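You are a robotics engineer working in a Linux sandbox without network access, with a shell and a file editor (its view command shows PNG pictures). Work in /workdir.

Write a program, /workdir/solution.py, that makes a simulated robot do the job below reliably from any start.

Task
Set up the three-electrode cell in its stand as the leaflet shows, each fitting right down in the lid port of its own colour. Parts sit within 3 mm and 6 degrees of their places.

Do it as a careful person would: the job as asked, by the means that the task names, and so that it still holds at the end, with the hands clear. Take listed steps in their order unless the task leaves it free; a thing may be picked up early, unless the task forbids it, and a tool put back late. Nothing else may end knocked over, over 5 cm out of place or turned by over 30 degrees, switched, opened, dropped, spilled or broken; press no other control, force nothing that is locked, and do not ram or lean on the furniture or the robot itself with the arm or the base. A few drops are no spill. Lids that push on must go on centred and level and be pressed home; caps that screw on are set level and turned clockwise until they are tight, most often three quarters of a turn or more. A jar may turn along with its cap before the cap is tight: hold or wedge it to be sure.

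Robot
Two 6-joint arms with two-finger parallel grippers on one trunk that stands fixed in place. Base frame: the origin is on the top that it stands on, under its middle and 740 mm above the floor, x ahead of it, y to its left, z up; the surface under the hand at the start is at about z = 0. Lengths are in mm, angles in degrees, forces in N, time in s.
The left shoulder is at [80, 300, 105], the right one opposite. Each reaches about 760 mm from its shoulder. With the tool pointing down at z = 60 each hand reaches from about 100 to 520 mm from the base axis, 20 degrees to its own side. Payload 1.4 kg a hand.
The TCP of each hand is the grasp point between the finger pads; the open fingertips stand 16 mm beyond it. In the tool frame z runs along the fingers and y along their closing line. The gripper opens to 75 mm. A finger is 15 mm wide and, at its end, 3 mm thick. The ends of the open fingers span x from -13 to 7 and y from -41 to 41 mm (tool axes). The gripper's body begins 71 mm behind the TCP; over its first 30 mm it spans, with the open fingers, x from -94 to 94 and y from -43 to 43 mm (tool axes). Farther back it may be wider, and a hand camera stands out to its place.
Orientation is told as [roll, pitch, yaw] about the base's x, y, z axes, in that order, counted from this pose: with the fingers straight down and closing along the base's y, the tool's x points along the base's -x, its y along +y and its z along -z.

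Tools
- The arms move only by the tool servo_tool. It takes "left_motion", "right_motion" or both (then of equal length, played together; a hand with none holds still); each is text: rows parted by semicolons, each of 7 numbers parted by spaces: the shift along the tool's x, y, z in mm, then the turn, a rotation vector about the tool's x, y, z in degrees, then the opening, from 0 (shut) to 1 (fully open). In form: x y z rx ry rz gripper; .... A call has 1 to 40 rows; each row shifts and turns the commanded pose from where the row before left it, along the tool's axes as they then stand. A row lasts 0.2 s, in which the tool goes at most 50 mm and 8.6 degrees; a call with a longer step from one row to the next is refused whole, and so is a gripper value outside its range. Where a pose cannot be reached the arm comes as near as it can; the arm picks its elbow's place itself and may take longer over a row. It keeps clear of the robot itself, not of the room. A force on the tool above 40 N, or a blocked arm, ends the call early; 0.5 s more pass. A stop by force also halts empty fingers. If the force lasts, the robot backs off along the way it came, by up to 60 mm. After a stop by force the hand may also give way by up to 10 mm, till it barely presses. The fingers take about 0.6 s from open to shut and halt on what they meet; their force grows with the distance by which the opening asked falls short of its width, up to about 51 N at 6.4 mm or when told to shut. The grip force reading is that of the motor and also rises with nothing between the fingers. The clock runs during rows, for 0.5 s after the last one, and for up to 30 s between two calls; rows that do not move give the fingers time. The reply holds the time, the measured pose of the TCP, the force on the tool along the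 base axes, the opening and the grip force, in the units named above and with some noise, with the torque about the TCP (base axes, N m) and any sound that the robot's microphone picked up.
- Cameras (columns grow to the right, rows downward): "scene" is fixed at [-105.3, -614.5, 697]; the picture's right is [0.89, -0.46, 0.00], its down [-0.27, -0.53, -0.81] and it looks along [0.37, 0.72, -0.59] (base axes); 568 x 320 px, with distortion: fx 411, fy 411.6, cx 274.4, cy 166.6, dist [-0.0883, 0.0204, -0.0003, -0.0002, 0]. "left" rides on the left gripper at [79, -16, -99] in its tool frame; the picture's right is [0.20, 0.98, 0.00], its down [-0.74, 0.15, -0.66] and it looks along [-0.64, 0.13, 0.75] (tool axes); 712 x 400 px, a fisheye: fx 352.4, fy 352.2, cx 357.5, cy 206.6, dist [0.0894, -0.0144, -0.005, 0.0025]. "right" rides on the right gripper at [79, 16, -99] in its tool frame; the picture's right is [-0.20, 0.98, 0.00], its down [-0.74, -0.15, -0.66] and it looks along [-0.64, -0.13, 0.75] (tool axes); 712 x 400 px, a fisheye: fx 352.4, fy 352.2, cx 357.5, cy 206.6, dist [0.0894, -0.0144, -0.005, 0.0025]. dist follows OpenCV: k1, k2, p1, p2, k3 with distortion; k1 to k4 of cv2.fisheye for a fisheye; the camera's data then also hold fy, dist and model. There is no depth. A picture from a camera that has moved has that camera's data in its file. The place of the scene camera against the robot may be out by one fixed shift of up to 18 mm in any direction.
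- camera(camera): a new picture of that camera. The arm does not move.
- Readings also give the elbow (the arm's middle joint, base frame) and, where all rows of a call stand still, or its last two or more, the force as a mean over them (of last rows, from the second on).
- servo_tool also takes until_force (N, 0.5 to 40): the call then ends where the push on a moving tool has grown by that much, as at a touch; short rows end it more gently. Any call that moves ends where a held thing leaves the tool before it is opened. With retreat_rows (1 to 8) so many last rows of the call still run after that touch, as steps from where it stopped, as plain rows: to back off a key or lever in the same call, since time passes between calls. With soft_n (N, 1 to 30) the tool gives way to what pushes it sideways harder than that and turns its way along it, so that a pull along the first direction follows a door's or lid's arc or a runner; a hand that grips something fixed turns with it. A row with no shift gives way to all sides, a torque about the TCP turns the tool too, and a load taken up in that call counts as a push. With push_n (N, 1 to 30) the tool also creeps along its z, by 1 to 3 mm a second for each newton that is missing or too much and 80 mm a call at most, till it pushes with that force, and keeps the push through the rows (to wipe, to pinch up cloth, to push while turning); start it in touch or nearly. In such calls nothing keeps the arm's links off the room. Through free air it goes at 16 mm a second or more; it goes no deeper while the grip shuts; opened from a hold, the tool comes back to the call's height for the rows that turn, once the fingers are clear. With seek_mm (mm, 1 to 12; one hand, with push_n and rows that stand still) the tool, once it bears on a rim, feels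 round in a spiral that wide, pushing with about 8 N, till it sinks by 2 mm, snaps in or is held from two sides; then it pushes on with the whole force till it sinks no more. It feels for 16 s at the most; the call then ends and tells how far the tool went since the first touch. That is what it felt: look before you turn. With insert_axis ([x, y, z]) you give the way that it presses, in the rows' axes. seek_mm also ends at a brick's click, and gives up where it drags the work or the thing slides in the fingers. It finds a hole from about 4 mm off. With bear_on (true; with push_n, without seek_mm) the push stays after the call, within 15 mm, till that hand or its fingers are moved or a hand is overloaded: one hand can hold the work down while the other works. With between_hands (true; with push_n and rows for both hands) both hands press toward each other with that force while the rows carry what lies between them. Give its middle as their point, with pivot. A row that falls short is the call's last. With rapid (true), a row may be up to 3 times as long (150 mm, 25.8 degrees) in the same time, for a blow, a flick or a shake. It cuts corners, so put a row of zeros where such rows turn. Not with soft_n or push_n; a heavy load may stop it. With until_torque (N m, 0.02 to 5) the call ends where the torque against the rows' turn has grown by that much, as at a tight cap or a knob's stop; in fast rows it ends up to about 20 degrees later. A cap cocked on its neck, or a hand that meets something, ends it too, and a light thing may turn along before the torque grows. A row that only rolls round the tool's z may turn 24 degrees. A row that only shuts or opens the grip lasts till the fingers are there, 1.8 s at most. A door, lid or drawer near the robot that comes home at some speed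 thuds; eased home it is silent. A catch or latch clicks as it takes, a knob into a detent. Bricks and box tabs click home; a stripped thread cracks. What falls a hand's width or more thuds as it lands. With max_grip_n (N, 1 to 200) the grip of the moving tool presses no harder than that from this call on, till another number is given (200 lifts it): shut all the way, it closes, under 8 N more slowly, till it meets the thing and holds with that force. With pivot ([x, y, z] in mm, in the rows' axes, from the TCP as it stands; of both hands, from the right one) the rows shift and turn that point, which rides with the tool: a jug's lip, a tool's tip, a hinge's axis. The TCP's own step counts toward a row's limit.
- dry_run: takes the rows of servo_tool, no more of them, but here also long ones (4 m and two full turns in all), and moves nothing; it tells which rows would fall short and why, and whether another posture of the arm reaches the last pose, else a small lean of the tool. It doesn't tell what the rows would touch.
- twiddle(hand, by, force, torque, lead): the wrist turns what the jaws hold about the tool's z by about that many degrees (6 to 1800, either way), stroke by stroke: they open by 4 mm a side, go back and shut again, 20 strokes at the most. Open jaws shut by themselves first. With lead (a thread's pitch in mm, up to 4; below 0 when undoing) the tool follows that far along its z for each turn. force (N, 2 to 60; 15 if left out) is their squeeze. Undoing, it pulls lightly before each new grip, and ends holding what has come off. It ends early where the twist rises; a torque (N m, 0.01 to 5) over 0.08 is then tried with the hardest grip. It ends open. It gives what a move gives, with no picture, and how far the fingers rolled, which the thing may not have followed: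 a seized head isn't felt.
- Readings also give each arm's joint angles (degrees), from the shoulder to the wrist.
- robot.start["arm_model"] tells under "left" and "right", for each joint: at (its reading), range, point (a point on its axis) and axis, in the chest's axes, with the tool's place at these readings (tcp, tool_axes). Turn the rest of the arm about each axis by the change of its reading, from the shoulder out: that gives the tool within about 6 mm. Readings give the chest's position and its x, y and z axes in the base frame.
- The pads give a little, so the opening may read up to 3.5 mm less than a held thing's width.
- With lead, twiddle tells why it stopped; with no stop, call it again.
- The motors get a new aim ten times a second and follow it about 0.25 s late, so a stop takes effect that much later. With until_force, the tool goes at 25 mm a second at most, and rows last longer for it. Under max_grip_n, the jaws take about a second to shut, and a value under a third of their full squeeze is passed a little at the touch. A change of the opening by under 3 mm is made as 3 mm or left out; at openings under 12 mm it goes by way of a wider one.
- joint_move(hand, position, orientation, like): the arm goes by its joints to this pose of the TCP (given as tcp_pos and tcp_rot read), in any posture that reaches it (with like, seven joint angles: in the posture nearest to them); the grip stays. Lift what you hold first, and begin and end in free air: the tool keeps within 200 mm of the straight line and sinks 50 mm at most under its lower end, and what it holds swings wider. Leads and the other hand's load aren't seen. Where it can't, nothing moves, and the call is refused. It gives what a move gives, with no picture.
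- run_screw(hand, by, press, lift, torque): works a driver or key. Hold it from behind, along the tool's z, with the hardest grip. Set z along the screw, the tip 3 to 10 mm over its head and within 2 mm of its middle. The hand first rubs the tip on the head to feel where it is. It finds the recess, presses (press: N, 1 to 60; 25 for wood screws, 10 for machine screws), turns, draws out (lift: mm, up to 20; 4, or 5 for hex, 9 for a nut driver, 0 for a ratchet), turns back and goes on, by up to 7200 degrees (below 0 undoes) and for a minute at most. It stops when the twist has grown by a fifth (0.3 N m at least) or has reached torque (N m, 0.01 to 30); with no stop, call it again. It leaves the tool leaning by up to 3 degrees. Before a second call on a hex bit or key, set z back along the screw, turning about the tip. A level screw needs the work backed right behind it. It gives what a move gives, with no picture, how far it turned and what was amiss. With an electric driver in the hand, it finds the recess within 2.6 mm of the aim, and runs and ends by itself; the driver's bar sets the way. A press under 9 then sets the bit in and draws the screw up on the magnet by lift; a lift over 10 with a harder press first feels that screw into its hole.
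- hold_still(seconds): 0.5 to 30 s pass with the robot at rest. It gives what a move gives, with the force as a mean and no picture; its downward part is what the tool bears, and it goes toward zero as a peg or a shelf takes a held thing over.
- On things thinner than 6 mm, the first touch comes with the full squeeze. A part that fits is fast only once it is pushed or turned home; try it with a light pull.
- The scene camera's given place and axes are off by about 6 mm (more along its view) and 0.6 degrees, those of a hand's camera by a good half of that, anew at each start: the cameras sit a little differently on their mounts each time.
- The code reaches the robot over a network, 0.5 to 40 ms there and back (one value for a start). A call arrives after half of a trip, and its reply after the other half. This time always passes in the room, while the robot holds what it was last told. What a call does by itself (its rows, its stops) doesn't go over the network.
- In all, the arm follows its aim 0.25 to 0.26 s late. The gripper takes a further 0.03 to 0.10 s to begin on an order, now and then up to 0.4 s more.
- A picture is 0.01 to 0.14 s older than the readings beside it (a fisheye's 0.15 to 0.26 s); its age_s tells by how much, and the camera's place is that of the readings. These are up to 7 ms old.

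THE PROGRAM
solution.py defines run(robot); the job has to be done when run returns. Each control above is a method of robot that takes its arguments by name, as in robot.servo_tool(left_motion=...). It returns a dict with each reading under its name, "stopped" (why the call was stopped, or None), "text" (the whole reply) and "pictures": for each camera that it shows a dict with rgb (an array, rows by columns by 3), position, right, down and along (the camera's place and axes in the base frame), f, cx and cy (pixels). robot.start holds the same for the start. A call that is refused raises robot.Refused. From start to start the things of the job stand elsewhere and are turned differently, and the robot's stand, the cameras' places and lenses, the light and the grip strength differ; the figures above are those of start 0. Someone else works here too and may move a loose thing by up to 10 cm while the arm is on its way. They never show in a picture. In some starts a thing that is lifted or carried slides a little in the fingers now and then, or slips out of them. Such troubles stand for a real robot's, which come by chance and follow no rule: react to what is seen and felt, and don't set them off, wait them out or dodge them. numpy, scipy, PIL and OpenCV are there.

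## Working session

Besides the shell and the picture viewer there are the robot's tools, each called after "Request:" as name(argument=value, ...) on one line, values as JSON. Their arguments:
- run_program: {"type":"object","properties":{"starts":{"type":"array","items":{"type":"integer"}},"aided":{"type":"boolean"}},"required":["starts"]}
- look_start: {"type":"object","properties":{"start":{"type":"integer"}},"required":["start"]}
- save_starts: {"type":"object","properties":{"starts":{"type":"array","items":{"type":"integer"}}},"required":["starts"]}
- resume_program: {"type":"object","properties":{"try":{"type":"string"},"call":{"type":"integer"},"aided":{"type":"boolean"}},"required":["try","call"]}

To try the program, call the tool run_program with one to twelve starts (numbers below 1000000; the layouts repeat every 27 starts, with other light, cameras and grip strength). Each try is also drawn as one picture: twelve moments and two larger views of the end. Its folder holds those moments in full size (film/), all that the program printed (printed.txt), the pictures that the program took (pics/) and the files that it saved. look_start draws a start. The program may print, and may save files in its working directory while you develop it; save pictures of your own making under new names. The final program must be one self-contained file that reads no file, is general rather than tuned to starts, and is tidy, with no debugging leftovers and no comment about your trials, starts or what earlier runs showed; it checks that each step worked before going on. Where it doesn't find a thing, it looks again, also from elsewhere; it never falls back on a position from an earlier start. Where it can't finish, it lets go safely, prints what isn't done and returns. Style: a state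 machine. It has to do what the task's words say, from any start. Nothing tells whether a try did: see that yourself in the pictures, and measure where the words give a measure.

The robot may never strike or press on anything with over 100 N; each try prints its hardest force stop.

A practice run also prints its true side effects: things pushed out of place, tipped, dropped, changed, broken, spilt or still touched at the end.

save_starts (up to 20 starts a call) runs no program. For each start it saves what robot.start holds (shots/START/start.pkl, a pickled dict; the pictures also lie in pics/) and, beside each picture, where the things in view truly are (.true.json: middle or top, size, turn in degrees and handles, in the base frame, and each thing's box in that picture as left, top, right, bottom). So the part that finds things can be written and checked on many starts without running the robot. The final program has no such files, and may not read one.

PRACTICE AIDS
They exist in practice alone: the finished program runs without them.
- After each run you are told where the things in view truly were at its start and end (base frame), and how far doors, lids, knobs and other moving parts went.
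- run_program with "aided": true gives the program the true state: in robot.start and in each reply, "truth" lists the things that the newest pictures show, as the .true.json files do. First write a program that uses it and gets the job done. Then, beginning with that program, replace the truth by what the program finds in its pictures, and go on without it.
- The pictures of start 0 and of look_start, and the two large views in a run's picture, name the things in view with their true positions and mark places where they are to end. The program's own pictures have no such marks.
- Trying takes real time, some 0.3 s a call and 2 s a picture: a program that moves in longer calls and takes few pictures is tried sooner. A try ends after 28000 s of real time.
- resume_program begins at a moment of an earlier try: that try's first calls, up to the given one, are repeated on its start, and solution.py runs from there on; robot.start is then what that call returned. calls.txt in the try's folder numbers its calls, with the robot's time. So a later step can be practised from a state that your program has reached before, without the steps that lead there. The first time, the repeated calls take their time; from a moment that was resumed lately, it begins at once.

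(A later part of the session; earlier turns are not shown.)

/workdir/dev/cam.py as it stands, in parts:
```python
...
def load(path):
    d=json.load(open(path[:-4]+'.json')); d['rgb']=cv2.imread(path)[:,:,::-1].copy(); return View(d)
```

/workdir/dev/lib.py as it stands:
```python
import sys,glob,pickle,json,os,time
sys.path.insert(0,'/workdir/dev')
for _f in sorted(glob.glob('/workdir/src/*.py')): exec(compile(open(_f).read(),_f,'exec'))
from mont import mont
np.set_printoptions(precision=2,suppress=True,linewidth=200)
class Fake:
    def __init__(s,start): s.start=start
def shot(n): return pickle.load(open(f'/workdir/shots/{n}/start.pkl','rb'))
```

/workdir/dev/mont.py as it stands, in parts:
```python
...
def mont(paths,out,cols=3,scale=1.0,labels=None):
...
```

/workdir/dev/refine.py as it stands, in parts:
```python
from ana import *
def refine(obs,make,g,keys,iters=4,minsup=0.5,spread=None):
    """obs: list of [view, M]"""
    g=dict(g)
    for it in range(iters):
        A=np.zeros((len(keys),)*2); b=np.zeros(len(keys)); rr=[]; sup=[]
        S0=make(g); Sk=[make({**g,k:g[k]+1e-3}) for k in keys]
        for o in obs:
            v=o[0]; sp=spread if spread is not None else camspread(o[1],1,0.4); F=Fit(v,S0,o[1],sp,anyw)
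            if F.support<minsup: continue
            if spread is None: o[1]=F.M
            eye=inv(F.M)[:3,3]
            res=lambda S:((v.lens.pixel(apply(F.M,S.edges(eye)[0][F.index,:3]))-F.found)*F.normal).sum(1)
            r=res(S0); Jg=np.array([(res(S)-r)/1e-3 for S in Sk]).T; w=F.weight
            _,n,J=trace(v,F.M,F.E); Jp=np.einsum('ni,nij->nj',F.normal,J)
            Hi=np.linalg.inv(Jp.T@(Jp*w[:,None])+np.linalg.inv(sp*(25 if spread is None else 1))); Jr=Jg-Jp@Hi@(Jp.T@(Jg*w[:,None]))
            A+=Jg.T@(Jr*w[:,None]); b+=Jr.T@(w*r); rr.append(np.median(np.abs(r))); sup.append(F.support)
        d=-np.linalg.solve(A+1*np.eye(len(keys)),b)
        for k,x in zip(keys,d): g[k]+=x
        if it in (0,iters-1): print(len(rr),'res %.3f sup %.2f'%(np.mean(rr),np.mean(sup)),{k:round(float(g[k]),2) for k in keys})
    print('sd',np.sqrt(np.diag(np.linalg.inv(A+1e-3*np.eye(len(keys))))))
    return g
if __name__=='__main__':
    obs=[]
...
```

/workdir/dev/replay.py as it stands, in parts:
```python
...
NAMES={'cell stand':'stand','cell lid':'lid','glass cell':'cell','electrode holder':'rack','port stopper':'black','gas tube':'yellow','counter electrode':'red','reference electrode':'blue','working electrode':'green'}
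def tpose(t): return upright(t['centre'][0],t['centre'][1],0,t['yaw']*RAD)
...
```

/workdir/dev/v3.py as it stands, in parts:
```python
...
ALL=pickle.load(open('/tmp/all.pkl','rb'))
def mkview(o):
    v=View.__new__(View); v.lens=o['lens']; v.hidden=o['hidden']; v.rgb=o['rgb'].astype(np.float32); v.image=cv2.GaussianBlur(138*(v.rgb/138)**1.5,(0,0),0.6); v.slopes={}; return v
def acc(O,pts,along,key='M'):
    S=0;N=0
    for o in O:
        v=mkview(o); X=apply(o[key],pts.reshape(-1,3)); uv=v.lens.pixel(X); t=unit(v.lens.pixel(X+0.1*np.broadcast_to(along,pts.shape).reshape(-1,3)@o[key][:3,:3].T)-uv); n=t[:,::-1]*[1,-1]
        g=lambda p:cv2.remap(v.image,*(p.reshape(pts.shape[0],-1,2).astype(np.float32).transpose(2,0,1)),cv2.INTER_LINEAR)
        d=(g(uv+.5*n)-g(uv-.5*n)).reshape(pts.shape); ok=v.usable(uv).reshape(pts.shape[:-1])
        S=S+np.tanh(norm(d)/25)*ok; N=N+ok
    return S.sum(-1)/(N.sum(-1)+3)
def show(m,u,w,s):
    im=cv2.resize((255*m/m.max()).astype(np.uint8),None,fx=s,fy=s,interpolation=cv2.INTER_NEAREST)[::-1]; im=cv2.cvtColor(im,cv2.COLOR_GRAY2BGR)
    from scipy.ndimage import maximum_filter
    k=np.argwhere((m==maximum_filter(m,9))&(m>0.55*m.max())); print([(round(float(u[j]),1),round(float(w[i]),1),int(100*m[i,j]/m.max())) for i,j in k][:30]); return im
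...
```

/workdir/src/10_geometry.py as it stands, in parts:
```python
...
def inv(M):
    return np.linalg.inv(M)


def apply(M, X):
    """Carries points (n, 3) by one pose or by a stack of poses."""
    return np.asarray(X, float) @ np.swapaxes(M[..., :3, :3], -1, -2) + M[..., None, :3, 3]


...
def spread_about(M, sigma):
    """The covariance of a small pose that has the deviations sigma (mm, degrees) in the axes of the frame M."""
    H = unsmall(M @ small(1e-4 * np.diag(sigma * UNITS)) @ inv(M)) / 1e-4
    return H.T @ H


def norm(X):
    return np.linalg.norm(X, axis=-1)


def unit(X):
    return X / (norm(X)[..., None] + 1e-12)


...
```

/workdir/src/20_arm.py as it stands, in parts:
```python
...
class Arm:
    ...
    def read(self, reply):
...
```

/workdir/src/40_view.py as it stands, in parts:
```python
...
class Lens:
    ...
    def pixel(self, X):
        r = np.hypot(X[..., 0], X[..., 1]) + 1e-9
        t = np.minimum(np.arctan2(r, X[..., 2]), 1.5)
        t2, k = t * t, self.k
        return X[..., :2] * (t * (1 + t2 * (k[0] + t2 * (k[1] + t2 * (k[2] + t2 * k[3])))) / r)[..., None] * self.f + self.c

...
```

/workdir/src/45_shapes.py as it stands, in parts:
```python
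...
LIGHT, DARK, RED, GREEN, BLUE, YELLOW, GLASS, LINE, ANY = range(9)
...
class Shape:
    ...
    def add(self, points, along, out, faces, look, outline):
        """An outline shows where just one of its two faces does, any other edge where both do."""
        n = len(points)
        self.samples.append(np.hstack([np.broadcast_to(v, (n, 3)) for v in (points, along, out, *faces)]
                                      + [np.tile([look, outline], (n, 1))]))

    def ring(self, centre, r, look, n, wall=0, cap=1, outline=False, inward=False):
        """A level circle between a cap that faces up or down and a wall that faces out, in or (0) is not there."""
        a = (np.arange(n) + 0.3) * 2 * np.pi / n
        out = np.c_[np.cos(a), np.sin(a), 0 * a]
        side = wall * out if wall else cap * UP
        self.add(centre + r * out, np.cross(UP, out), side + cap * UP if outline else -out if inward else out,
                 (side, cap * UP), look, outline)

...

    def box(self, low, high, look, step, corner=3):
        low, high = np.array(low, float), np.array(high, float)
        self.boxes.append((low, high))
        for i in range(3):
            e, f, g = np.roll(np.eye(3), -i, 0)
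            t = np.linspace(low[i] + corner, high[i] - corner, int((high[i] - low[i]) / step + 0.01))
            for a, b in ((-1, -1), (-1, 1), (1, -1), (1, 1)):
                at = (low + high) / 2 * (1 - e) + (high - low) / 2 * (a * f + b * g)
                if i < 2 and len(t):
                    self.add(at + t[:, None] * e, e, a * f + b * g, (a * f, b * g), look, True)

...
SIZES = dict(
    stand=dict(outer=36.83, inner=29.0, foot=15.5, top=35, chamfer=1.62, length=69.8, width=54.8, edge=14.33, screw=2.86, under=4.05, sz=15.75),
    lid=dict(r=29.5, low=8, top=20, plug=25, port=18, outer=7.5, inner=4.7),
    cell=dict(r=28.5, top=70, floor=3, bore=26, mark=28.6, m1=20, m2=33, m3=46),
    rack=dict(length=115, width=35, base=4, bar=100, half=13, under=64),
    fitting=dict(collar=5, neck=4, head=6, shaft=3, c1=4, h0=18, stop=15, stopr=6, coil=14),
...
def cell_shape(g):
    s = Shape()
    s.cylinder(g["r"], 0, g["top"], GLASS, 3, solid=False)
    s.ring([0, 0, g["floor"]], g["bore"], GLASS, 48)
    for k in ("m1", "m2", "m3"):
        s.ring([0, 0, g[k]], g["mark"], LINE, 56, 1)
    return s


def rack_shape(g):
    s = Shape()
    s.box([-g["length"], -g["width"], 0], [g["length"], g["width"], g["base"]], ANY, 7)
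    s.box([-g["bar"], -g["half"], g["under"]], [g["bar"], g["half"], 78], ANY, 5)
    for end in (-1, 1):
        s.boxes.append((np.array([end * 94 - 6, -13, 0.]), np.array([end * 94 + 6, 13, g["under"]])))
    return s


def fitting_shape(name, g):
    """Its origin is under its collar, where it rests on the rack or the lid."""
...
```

View /tmp/m1.png

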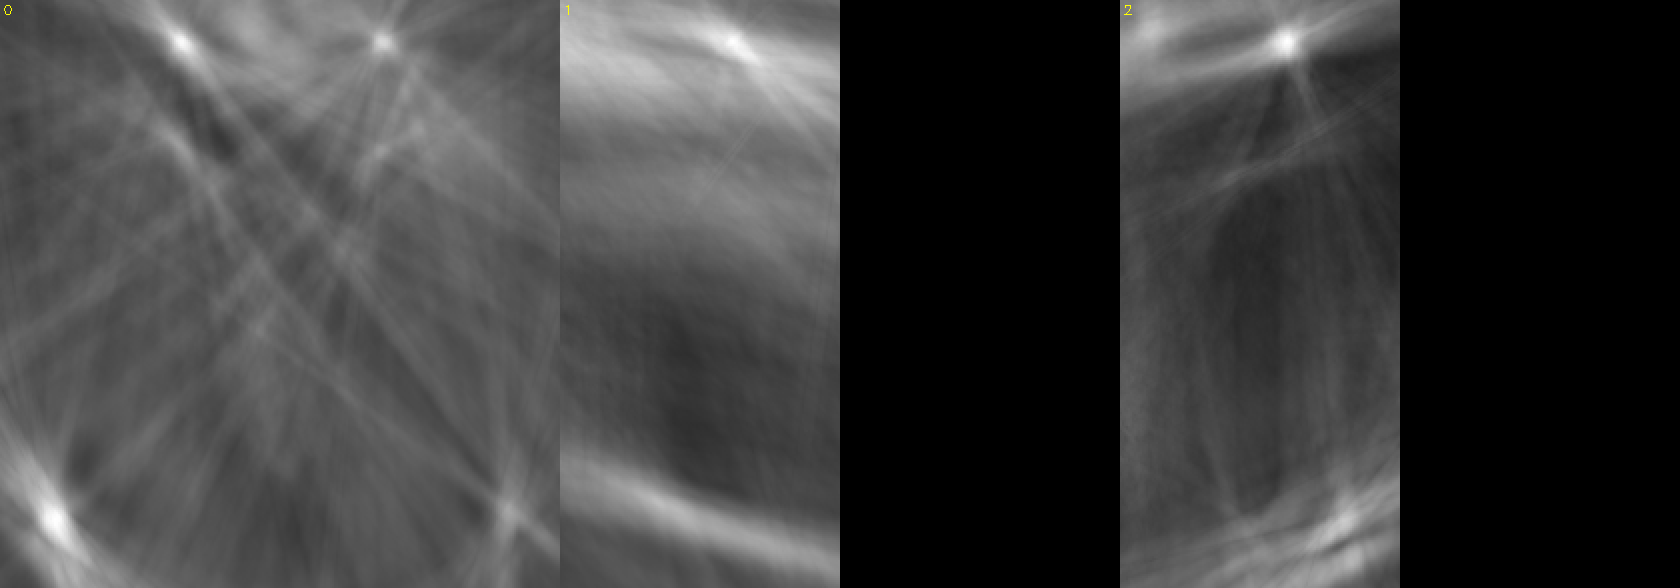

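```bash
cd /workdir/dev; python3 - <<'E'
def sub(f,a,b):
    s=open(f).read(); assert a in s,(f,a); open(f,'w').write(s.replace(a,b))
f='/workdir/src/45_shapes.py'
sub(f,"rack=dict(length=115, width=35, base=4, bar=100, half=13, under=64)","rack=dict(length=114.2, width=34.2, base=7.2, bar=105, half=15, under=62)")
sub(f,'g["base"]], ANY, 7)','g["base"]], ANY, 7, False)')
sub(f,'78], ANY, 5)','78], ANY, 5, False)')
sub(f,"def box(self, low, high, look, step, corner=3):","def box(self, low, high, look, step, lower=True):")
sub(f,"low[i] + corner, high[i] - corner","low[i] + 3, high[i] - 3")
sub(f,"if i < 2 and len(t):","if i < 2 and (lower or at[2] > low[2] + 1):")
sub(f,"[end * 94 - 6, -13, 0.]), np.array([end * 94 + 6, 13,","[end * 100 - 5, -15, 0.]), np.array([end * 100 + 5, 15,")
E
cat > v4.py <<'E'
from v3 import *
def radial(O,r,z,key,n=24):
    a=np.arange(n)*2*np.pi/n; P=np.stack(np.broadcast_arrays(r[:,None]*np.cos(a),r[:,None]*np.sin(a),z[:,None,None]),-1)
    return show(acc(O,P,np.c_[-np.sin(a),np.cos(a),0*a],key),r,z,3)
near=lambda o,d:norm(o['M'][:3,3])<d
ims=[]
O=[o for o in ALL if o['n']=='cell' and o['sup']>0.4 and near(o,300)]; print(len(O)); ims.append(radial(O,np.arange(18,34,.25),np.arange(-3,74,.25),'FM'))
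def crops(O,c,size,s,n):
    O=sorted(O,key=lambda o:norm(o['M'][:3,3]))[:n]; out=[]
    for o in O:
        M=o['FM']; uv=o['lens'].pixel(apply(M,[c,np.add(c,[0,0,5])])); d=uv[1]-uv[0]; k=s*norm(M[:3,3])/150
        A=cv2.getRotationMatrix2D(tuple(uv[0]),np.degrees(np.arctan2(d[1],d[0]))+90,k); A[:,2]+=np.array(size)/2-uv[0]
        out.append(cv2.warpAffine(o['rgb'][:,:,::-1],A,size,flags=cv2.INTER_CUBIC))
    return out
ims=crops(O,[0,0,35],(400,460),2,4)+ims
L=[o for o in ALL if o['n']=='lid' and o['sup']>0.5]
ims+=crops(L,[0,0,12],(400,400),2.4,5)
mont(ims,'/tmp/m1.png',5)
E
python3 v4.py
```

```text
27
[(28.8, 1.0, 67), (27.2, 1.8, 64), (25.2, 3.8, 78), (29.0, 29.0, 62), (29.0, 39.2, 67), (29.0, 49.2, 75), (28.5, 69.5, 100), (26.0, 69.8, 90)]
```

View /tmp/m1.png

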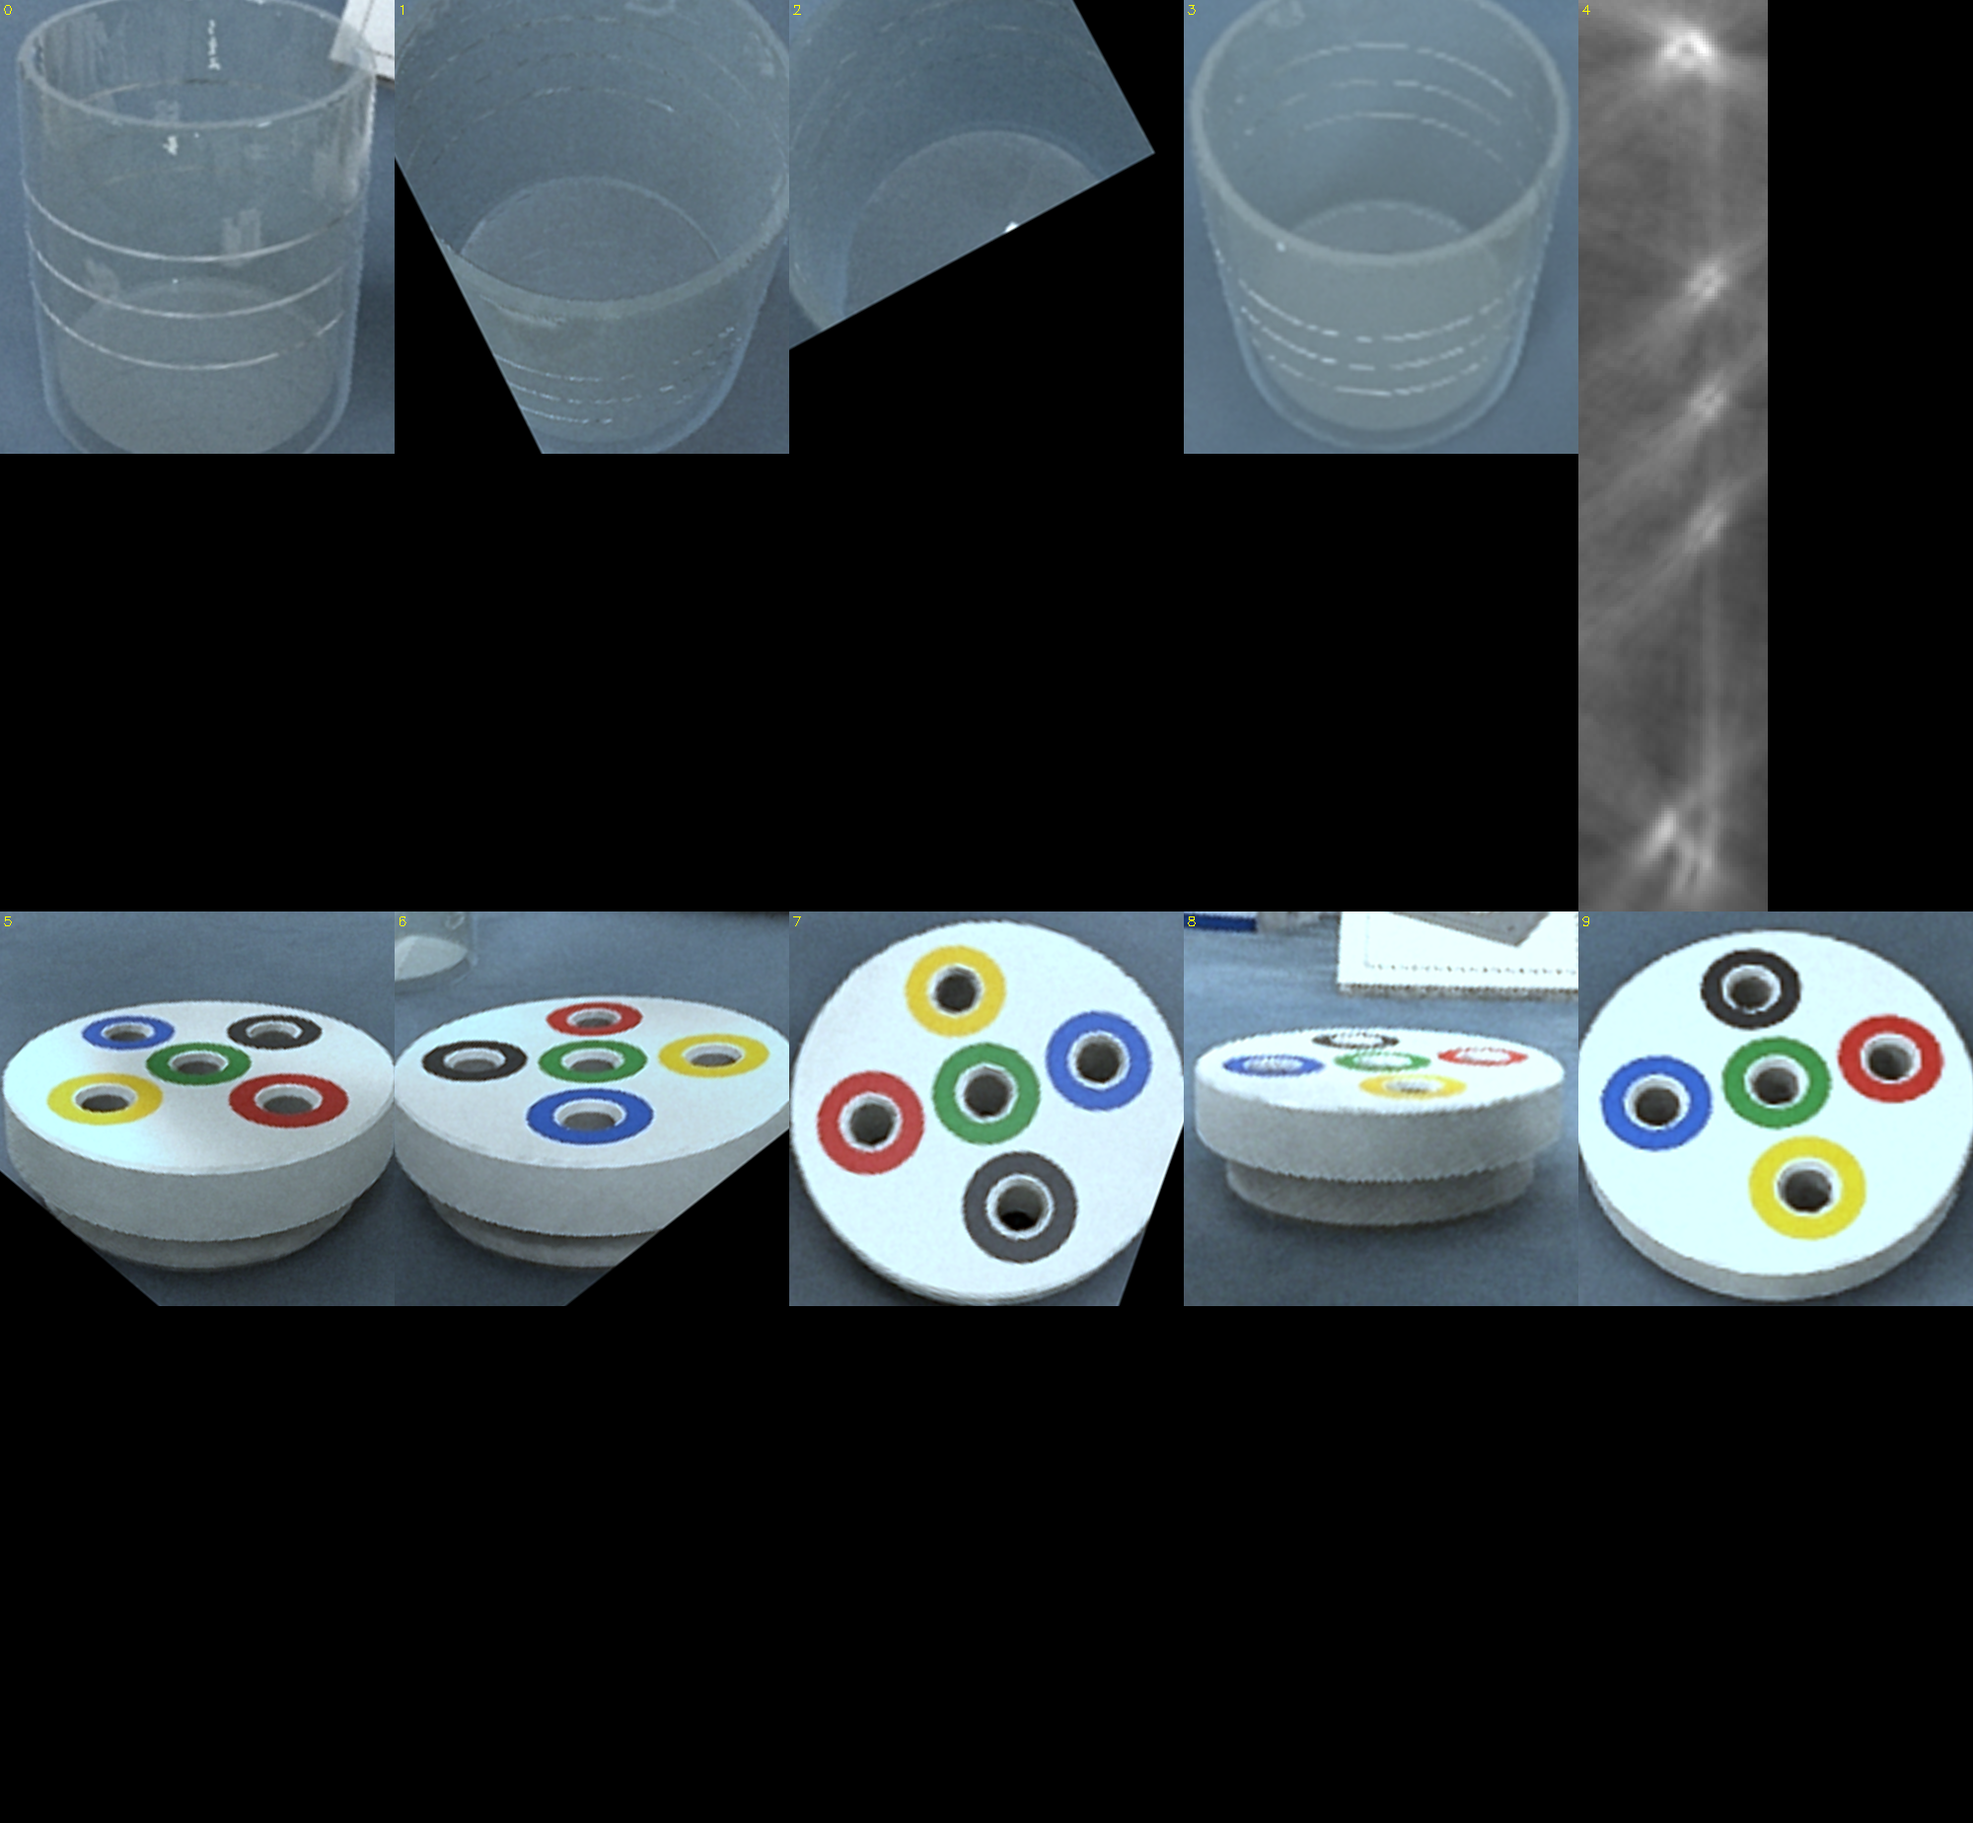

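```bash
cd /workdir/dev; python3 - <<'E'
def sub(f,a,b):
    s=open(f).read(); assert a in s,(f,a); open(f,'w').write(s.replace(a,b))
f='/workdir/src/45_shapes.py'
sub(f,"cell=dict(r=28.5, top=70, floor=3, bore=26, mark=28.6, m1=20, m2=33, m3=46)","cell=dict(r=28.5, top=70, floor=3.8, bore=25.3, mark=28.7, m1=29, m2=39.2, m3=49.2, rim=26, rimz=69.8, rimo=28.5)")
sub(f,'''GLASS, 3, solid=False)
''','''GLASS, 3, (-1,), False)
    s.ring([0, 0, g["rimz"]], g["rimo"], GLASS, 56)
    s.ring([0, 0, g["rimz"]], g["rim"], GLASS, 56, inward=True)
''')
sub(f,"low=8, top=20, plug=25, port=18, outer=7.5, inner=4.7","low=10, top=20, plug=25.5, port=17.5, outer=7.5, inner=4.3")
sub('refine.py','from ana import *','from v3 import *\nanyw=None\ncamspread=lambda M,mm,deg:spread_about(inv(M),np.array([mm]*3+[deg]*3))')
sub('refine.py',"Jr=Jg-Jp@Hi","Jr=Jg-Jp@Hi")
s=open('refine.py').read(); open('refine.py','w').write(s[:s.index("if __name__")])
E
cat > v5.py <<'E'
from refine import *
def get(n,d,sup,k=26): return [[mkview(o),o['FM']] for o in sorted([o for o in ALL if o['n']==n and o['sup']>sup and norm(o['M'][:3,3])<d and o['count']>40],key=lambda o:norm(o['M'][:3,3]))[:k]]
if 'lid' in sys.argv: refine(get('lid',330,.5),lid_shape,SIZES['lid'],['low','port','outer','inner'],3)
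if 'cell' in sys.argv: refine(get('cell',330,.35),cell_shape,SIZES['cell'],['floor','bore','mark','m1','m2','m3','rim','rimz','rimo'],4,0.3)
if 'fit' in sys.argv:
  for n in ('green','red','blue','yellow'): refine(get(n,260,.4),lambda g:fitting_shape(n,g),SIZES['fitting'],['collar','neck','head','shaft','c1','h0'],3,0.3)
  refine(get('black',260,.4),lambda g:fitting_shape('black',g),SIZES['fitting'],['stop'],3,0.3)
  import v4x
E
sed -n '/^def radial/,/^near/p;/^def crops/,/return out/p' v4.py > tmp; (echo "from v3 import *"; cat tmp; cat <<'E'
if __name__!='x':
  ims=[]
  for n in ('black','yellow','red','blue','green'):
    O=[o for o in ALL if o['n']==n and o['sup']>0.5 and o['count']>(40 if n=='black' else 90) and abs(unit(inv(o['M'])[:3,3])[2])<0.55]
    ims+=crops(O,[0,0,5],(150,800),2.2,3)
  mont(ims,'/tmp/m1.png',15)
E
) > v4x.py; rm tmp; python3 v5.py lid cell fit
```

```text
13 res 0.430 sup 0.80 {'low': 9.61, 'port': 17.54, 'outer': 7.78, 'inner': 4.37}
13 res 0.190 sup 0.98 {'low': 9.32, 'port': 17.57, 'outer': 7.94, 'inner': 4.47}
sd [0.04 0.02 0.01 0.01]
26 res 0.496 sup 0.73 {'floor': 3.7, 'bore': 25.25, 'mark': 28.6, 'm1': 29.2, 'm2': 39.24, 'm3': 49.24, 'rim': 25.9, 'rimz': 69.25, 'rimo': 28.29}
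26 res 0.291 sup 0.78 {'floor': 3.6, 'bore': 25.22, 'mark': 28.53, 'm1': 29.01, 'm2': 38.98, 'm3': 48.97, 'rim': 25.75, 'rimz': 68.54, 'rimo': 27.98}
sd [0.07 0.03 0.03 0.09 0.09 0.1  0.03 0.1  0.04]
26 res 0.274 sup 0.72 {'collar': 5.14, 'neck': 3.96, 'head': 6.06, 'shaft': 2.96, 'c1': 4.0, 'h0': 18.44}
26 res 0.186 sup 0.76 {'collar': 5.2, 'neck': 3.94, 'head': 6.06, 'shaft': 2.94, 'c1': 4.01, 'h0': 19.24}
sd [ 0.02  0.01  0.02  0.01 31.19  0.09]
26 res 0.314 sup 0.67 {'collar': 5.1, 'neck': 3.97, 'head': 6.03, 'shaft': 2.97, 'c1': 4.0, 'h0': 18.3}
26 res 0.235 sup 0.71 {'collar': 5.12, 'neck': 3.94, 'head': 6.03, 'shaft': 2.95, 'c1': 4.0, 'h0': 19.21}
sd [ 0.02  0.01  0.01  0.02 29.94  0.07]
20 res 0.592 sup 0.59 {'collar': 5.23, 'neck': 4.13, 'head': 6.18, 'shaft': 3.09, 'c1': 3.99, 'h0': 18.21}
20 res 0.433 sup 0.61 {'collar': 5.3, 'neck': 4.13, 'head': 6.23, 'shaft': 3.14, 'c1': 3.89, 'h0': 18.69}
sd [ 0.03  0.02  0.02  0.04 28.61  0.13]
14 res 0.491 sup 0.60 {'collar': 5.14, 'neck': 4.1, 'head': 6.08, 'shaft': 3.02, 'c1': 3.99, 'h0': 18.61}
14 res 0.374 sup 0.64 {'collar': 5.17, 'neck': 4.16, 'head': 6.07, 'shaft': 3.05, 'c1': 3.99, 'h0': 19.02}
sd [ 0.04  0.05  0.02  0.03 29.23  0.07]
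0 res nan sup nan {'stop': 15.0}
0 res nan sup nan {'stop': 15.0}
sd [31.62]
numpy/_core/fromnumeric.py:3860: RuntimeWarning: Mean of empty slice.
  return _methods._mean(a, axis=axis, dtype=dtype,
numpy/_core/_methods.py:144: RuntimeWarning: invalid value encountered in scalar divide
  ret = ret.dtype.type(ret / rcount)
```

View /tmp/m1.png

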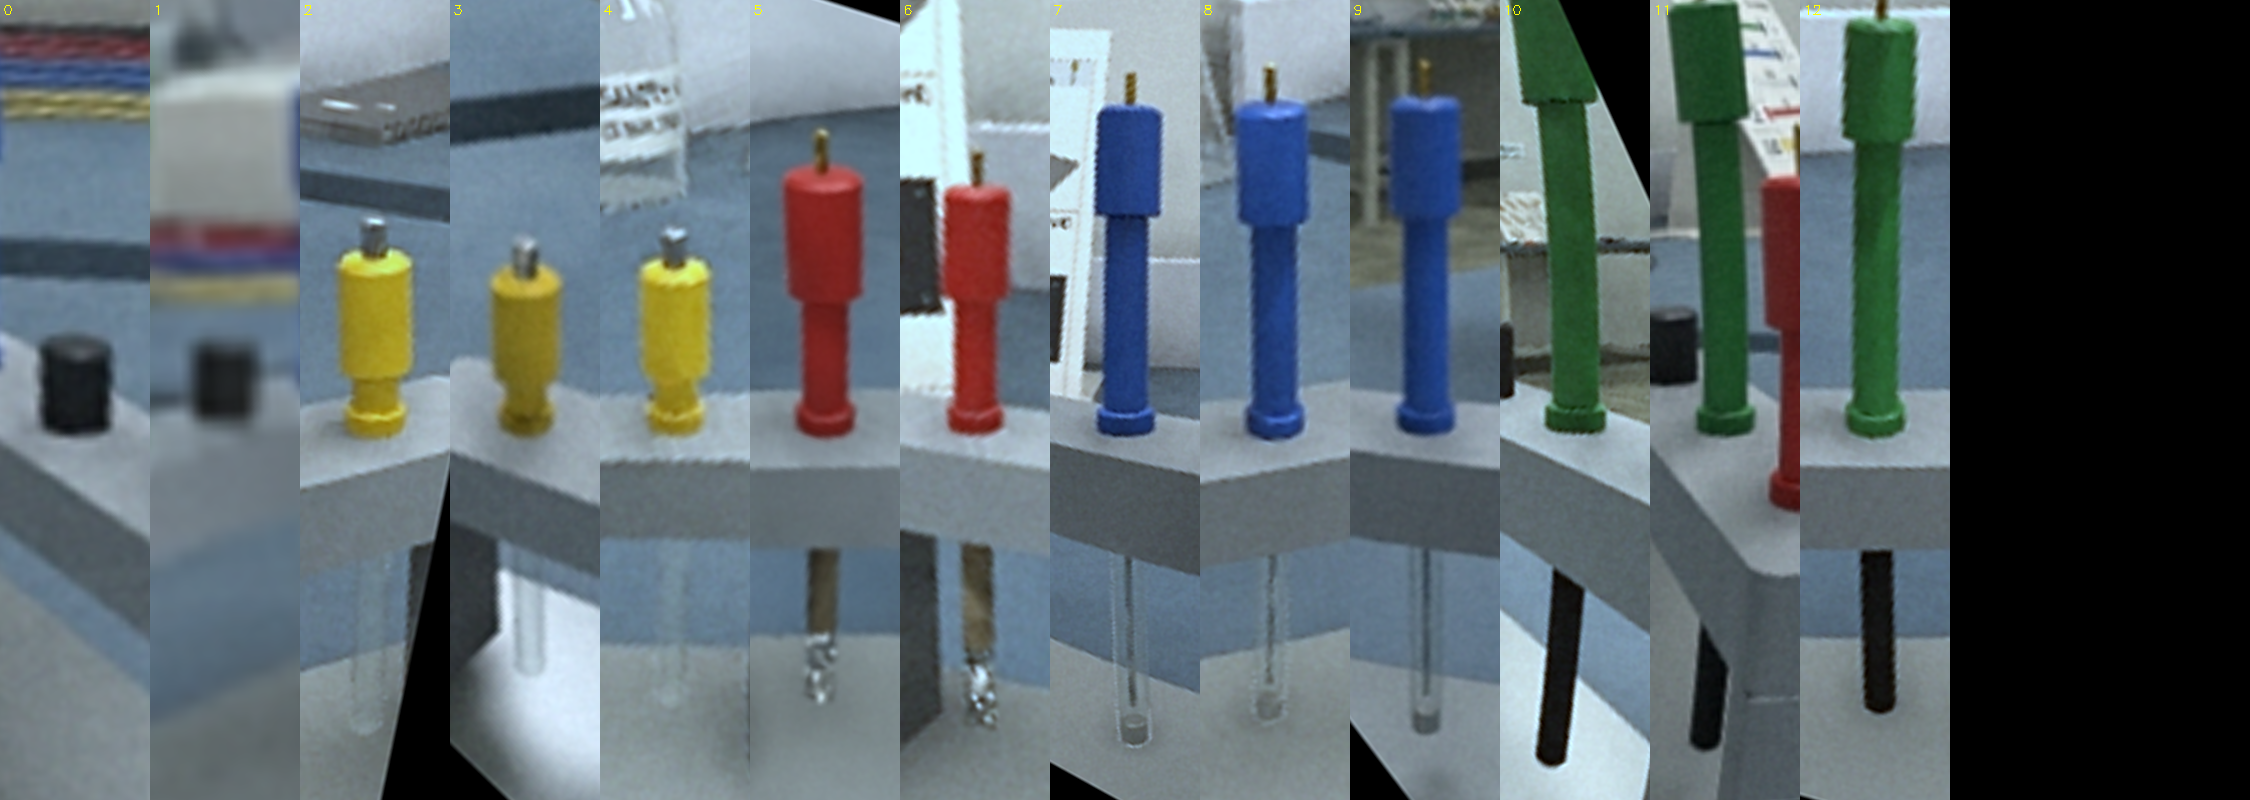

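```bash
cd /workdir/dev; python3 - <<'E'
from replay import *
ims=[]
for n in list(range(14))+[41]+list(range(15,27)):
    T={}
    for c in ('scene','left','right'):
        for t in json.load(open(f'/workdir/shots/{n}/pics/000_{c}.true.json'))['things']: T[t['name']]=t
    L=T.get('leaflet'); out=''
    if L:
        B=inv(tpose(L))
        for nm in ('cell stand','glass cell','cell lid','electrode holder'):
            if nm in T:
                p=apply(B,[T[nm]['centre']])[0]; out+=' %s(%d,%d|%d,%d)'%(NAMES[nm][0],*T[nm]['centre'][:2],p[0],-96-p[1])
    print(n,L and (L['centre'][:2],L['yaw']),out,[ (k[:5],t['centre'][:2]) for k,t in T.items() if k not in NAMES and k not in('leaflet','cap') and t['centre'][0]<560])
O=[o for o in pickle.load(open('/tmp/all.pkl','rb')) if o['n']=='stand' and o['sup']>0.8]
O=[o for o in O if inv(o['FM'])[1,3]<-100]
for o in O[:8]:
    P=np.stack(np.broadcast_arrays(np.arange(-70,70,.3),-55,np.arange(15,-1,-.3)[:,None]),-1); P2=np.stack(np.broadcast_arrays(np.arange(-70,70,.3),np.arange(-30,-55,-.3)[:,None],15),-1)
    P=np.vstack([P2,P]); uv=o['lens'].pixel(apply(o['FM'],P.reshape(-1,3))).reshape(*P.shape[:2],2).astype(np.float32)
    ims.append(cv2.remap(o['rgb'][:,:,::-1],uv[...,0],uv[...,1],cv2.INTER_LINEAR))
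mont(ims,'/tmp/m1.png',4)
E
```

```text
0 ([536.0, 200.0], -90.0)  s(293,167|33,147) c(370,338|-138,70) l(352,427|-227,88) r(137,-91|291,303) []
1 ([614.0, 62.0], -149.0)  s(353,225|139,178) c(501,261|-5,132) l(511,386|-78,234) r(217,51|345,99) [('lab b', [283.0, -368.0]), ('conic', [198.0, -453.0])]
2 ([560.0, 115.0], -96.0)  s(230,159|-9,236) c(234,329|-178,250) l(366,405|-268,127) r(143,-88|245,297) []
3 ([563.0, 140.0], -131.0)  s(285,345|27,248) c(410,265|6,101) l(456,440|-156,181) r(159,166|245,225) [('lab b', [283.0, -368.0]), ('conic', [198.0, -453.0])]
4 None  []
5 ([573.0, -243.0], -79.0)  s(263,-325|21,223) c(367,-134|-146,85) r(244,-572|260,289) []
6 ([533.0, -415.0], -99.0)  s(303,-306|-71,148) c(159,-112|-240,320) l(333,-32|-346,161) r(242,-563|191,168) []
7 None  []
8 ([587.0, -379.0], -93.0)  s(253,-212|-149,246) c(413,-270|-99,83) l(170,-62|-294,337) r(181,-468|110,304) []
9 ([601.0, 108.0], -110.0)  s(236,209|29,281) c(171,343|-73,388) l(195,533|-260,430) r(186,-30|271,246) []
10 ([572.0, -410.0], -71.0)  s(298,-299|-194,126) c(177,-153|-371,193) l(266,-27|-461,68) r(245,-514|-8,247) []
11 None  []
12 None  []
13 ([580.0, 96.0], -108.0)  s(134,118|116,334) c(261,232|-30,249) l(353,397|-216,212) r(257,-119|304,144) []
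41 None  []
15 ([518.0, 206.0], -83.0)  s(201,155|11,224) c(296,309|-129,111) l(273,414|-236,121) r(174,-115|276,284) []
16 ([541.0, -189.0], -89.0)  s(250,-317|122,197) c(339,-178|-14,105) l(355,-17|-175,86) r(209,-545|350,242) []
17 ([467.0, -371.0], -92.0)  s(225,-234|-128,150) c(202,-50|-311,180) l(313,-67|-298,68) r(291,-459|94,76) []
18 ([569.0, -203.0], -72.0)  s(234,-291|-19,249) c(341,-166|-105,109) l(229,-108|-195,198) r(251,-538|220,309) []
19 None  []
20 ([565.0, 210.0], -94.0)  s(256,186|45,210) c(346,370|-144,133) l(201,390|-154,279) r(276,-178|407,165) []
21 ([569.0, -224.0], -91.0)  s(318,-294|74,153) c(385,-94|-126,90) l(133,-101|-115,342) r(247,-561|342,220) []
22 ([564.0, 20.0], -137.0)  s(313,234|37,231) c(554,248|-148,77) l(499,337|-168,180) r(339,81|122,102) [('lab b', [283.0, -368.0]), ('conic', [198.0, -453.0])]
23 ([516.0, -312.0], -90.0)  s(250,-259|-53,170) c(356,-127|-185,64) l(290,-25|-287,130) r(146,-490|177,274) []
24 ([535.0, -224.0], -91.0)  s(282,-346|126,154) c(301,-160|-59,139) l(207,-38|-180,235) r(247,-574|354,185) []
25 ([540.0, -270.0], -78.0)  s(259,-272|-56,179) c(315,-137|-176,96) l(53,-116|-251,348) r(199,-487|141,282) []
26 ([648.0, 110.0], -120.0)  s(333,274|15,258) c(483,372|-144,177) l(433,492|-223,281) r(183,79|259,291) [('lab b', [318.0, -332.0]), ('conic', [233.0, -417.0])]
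```

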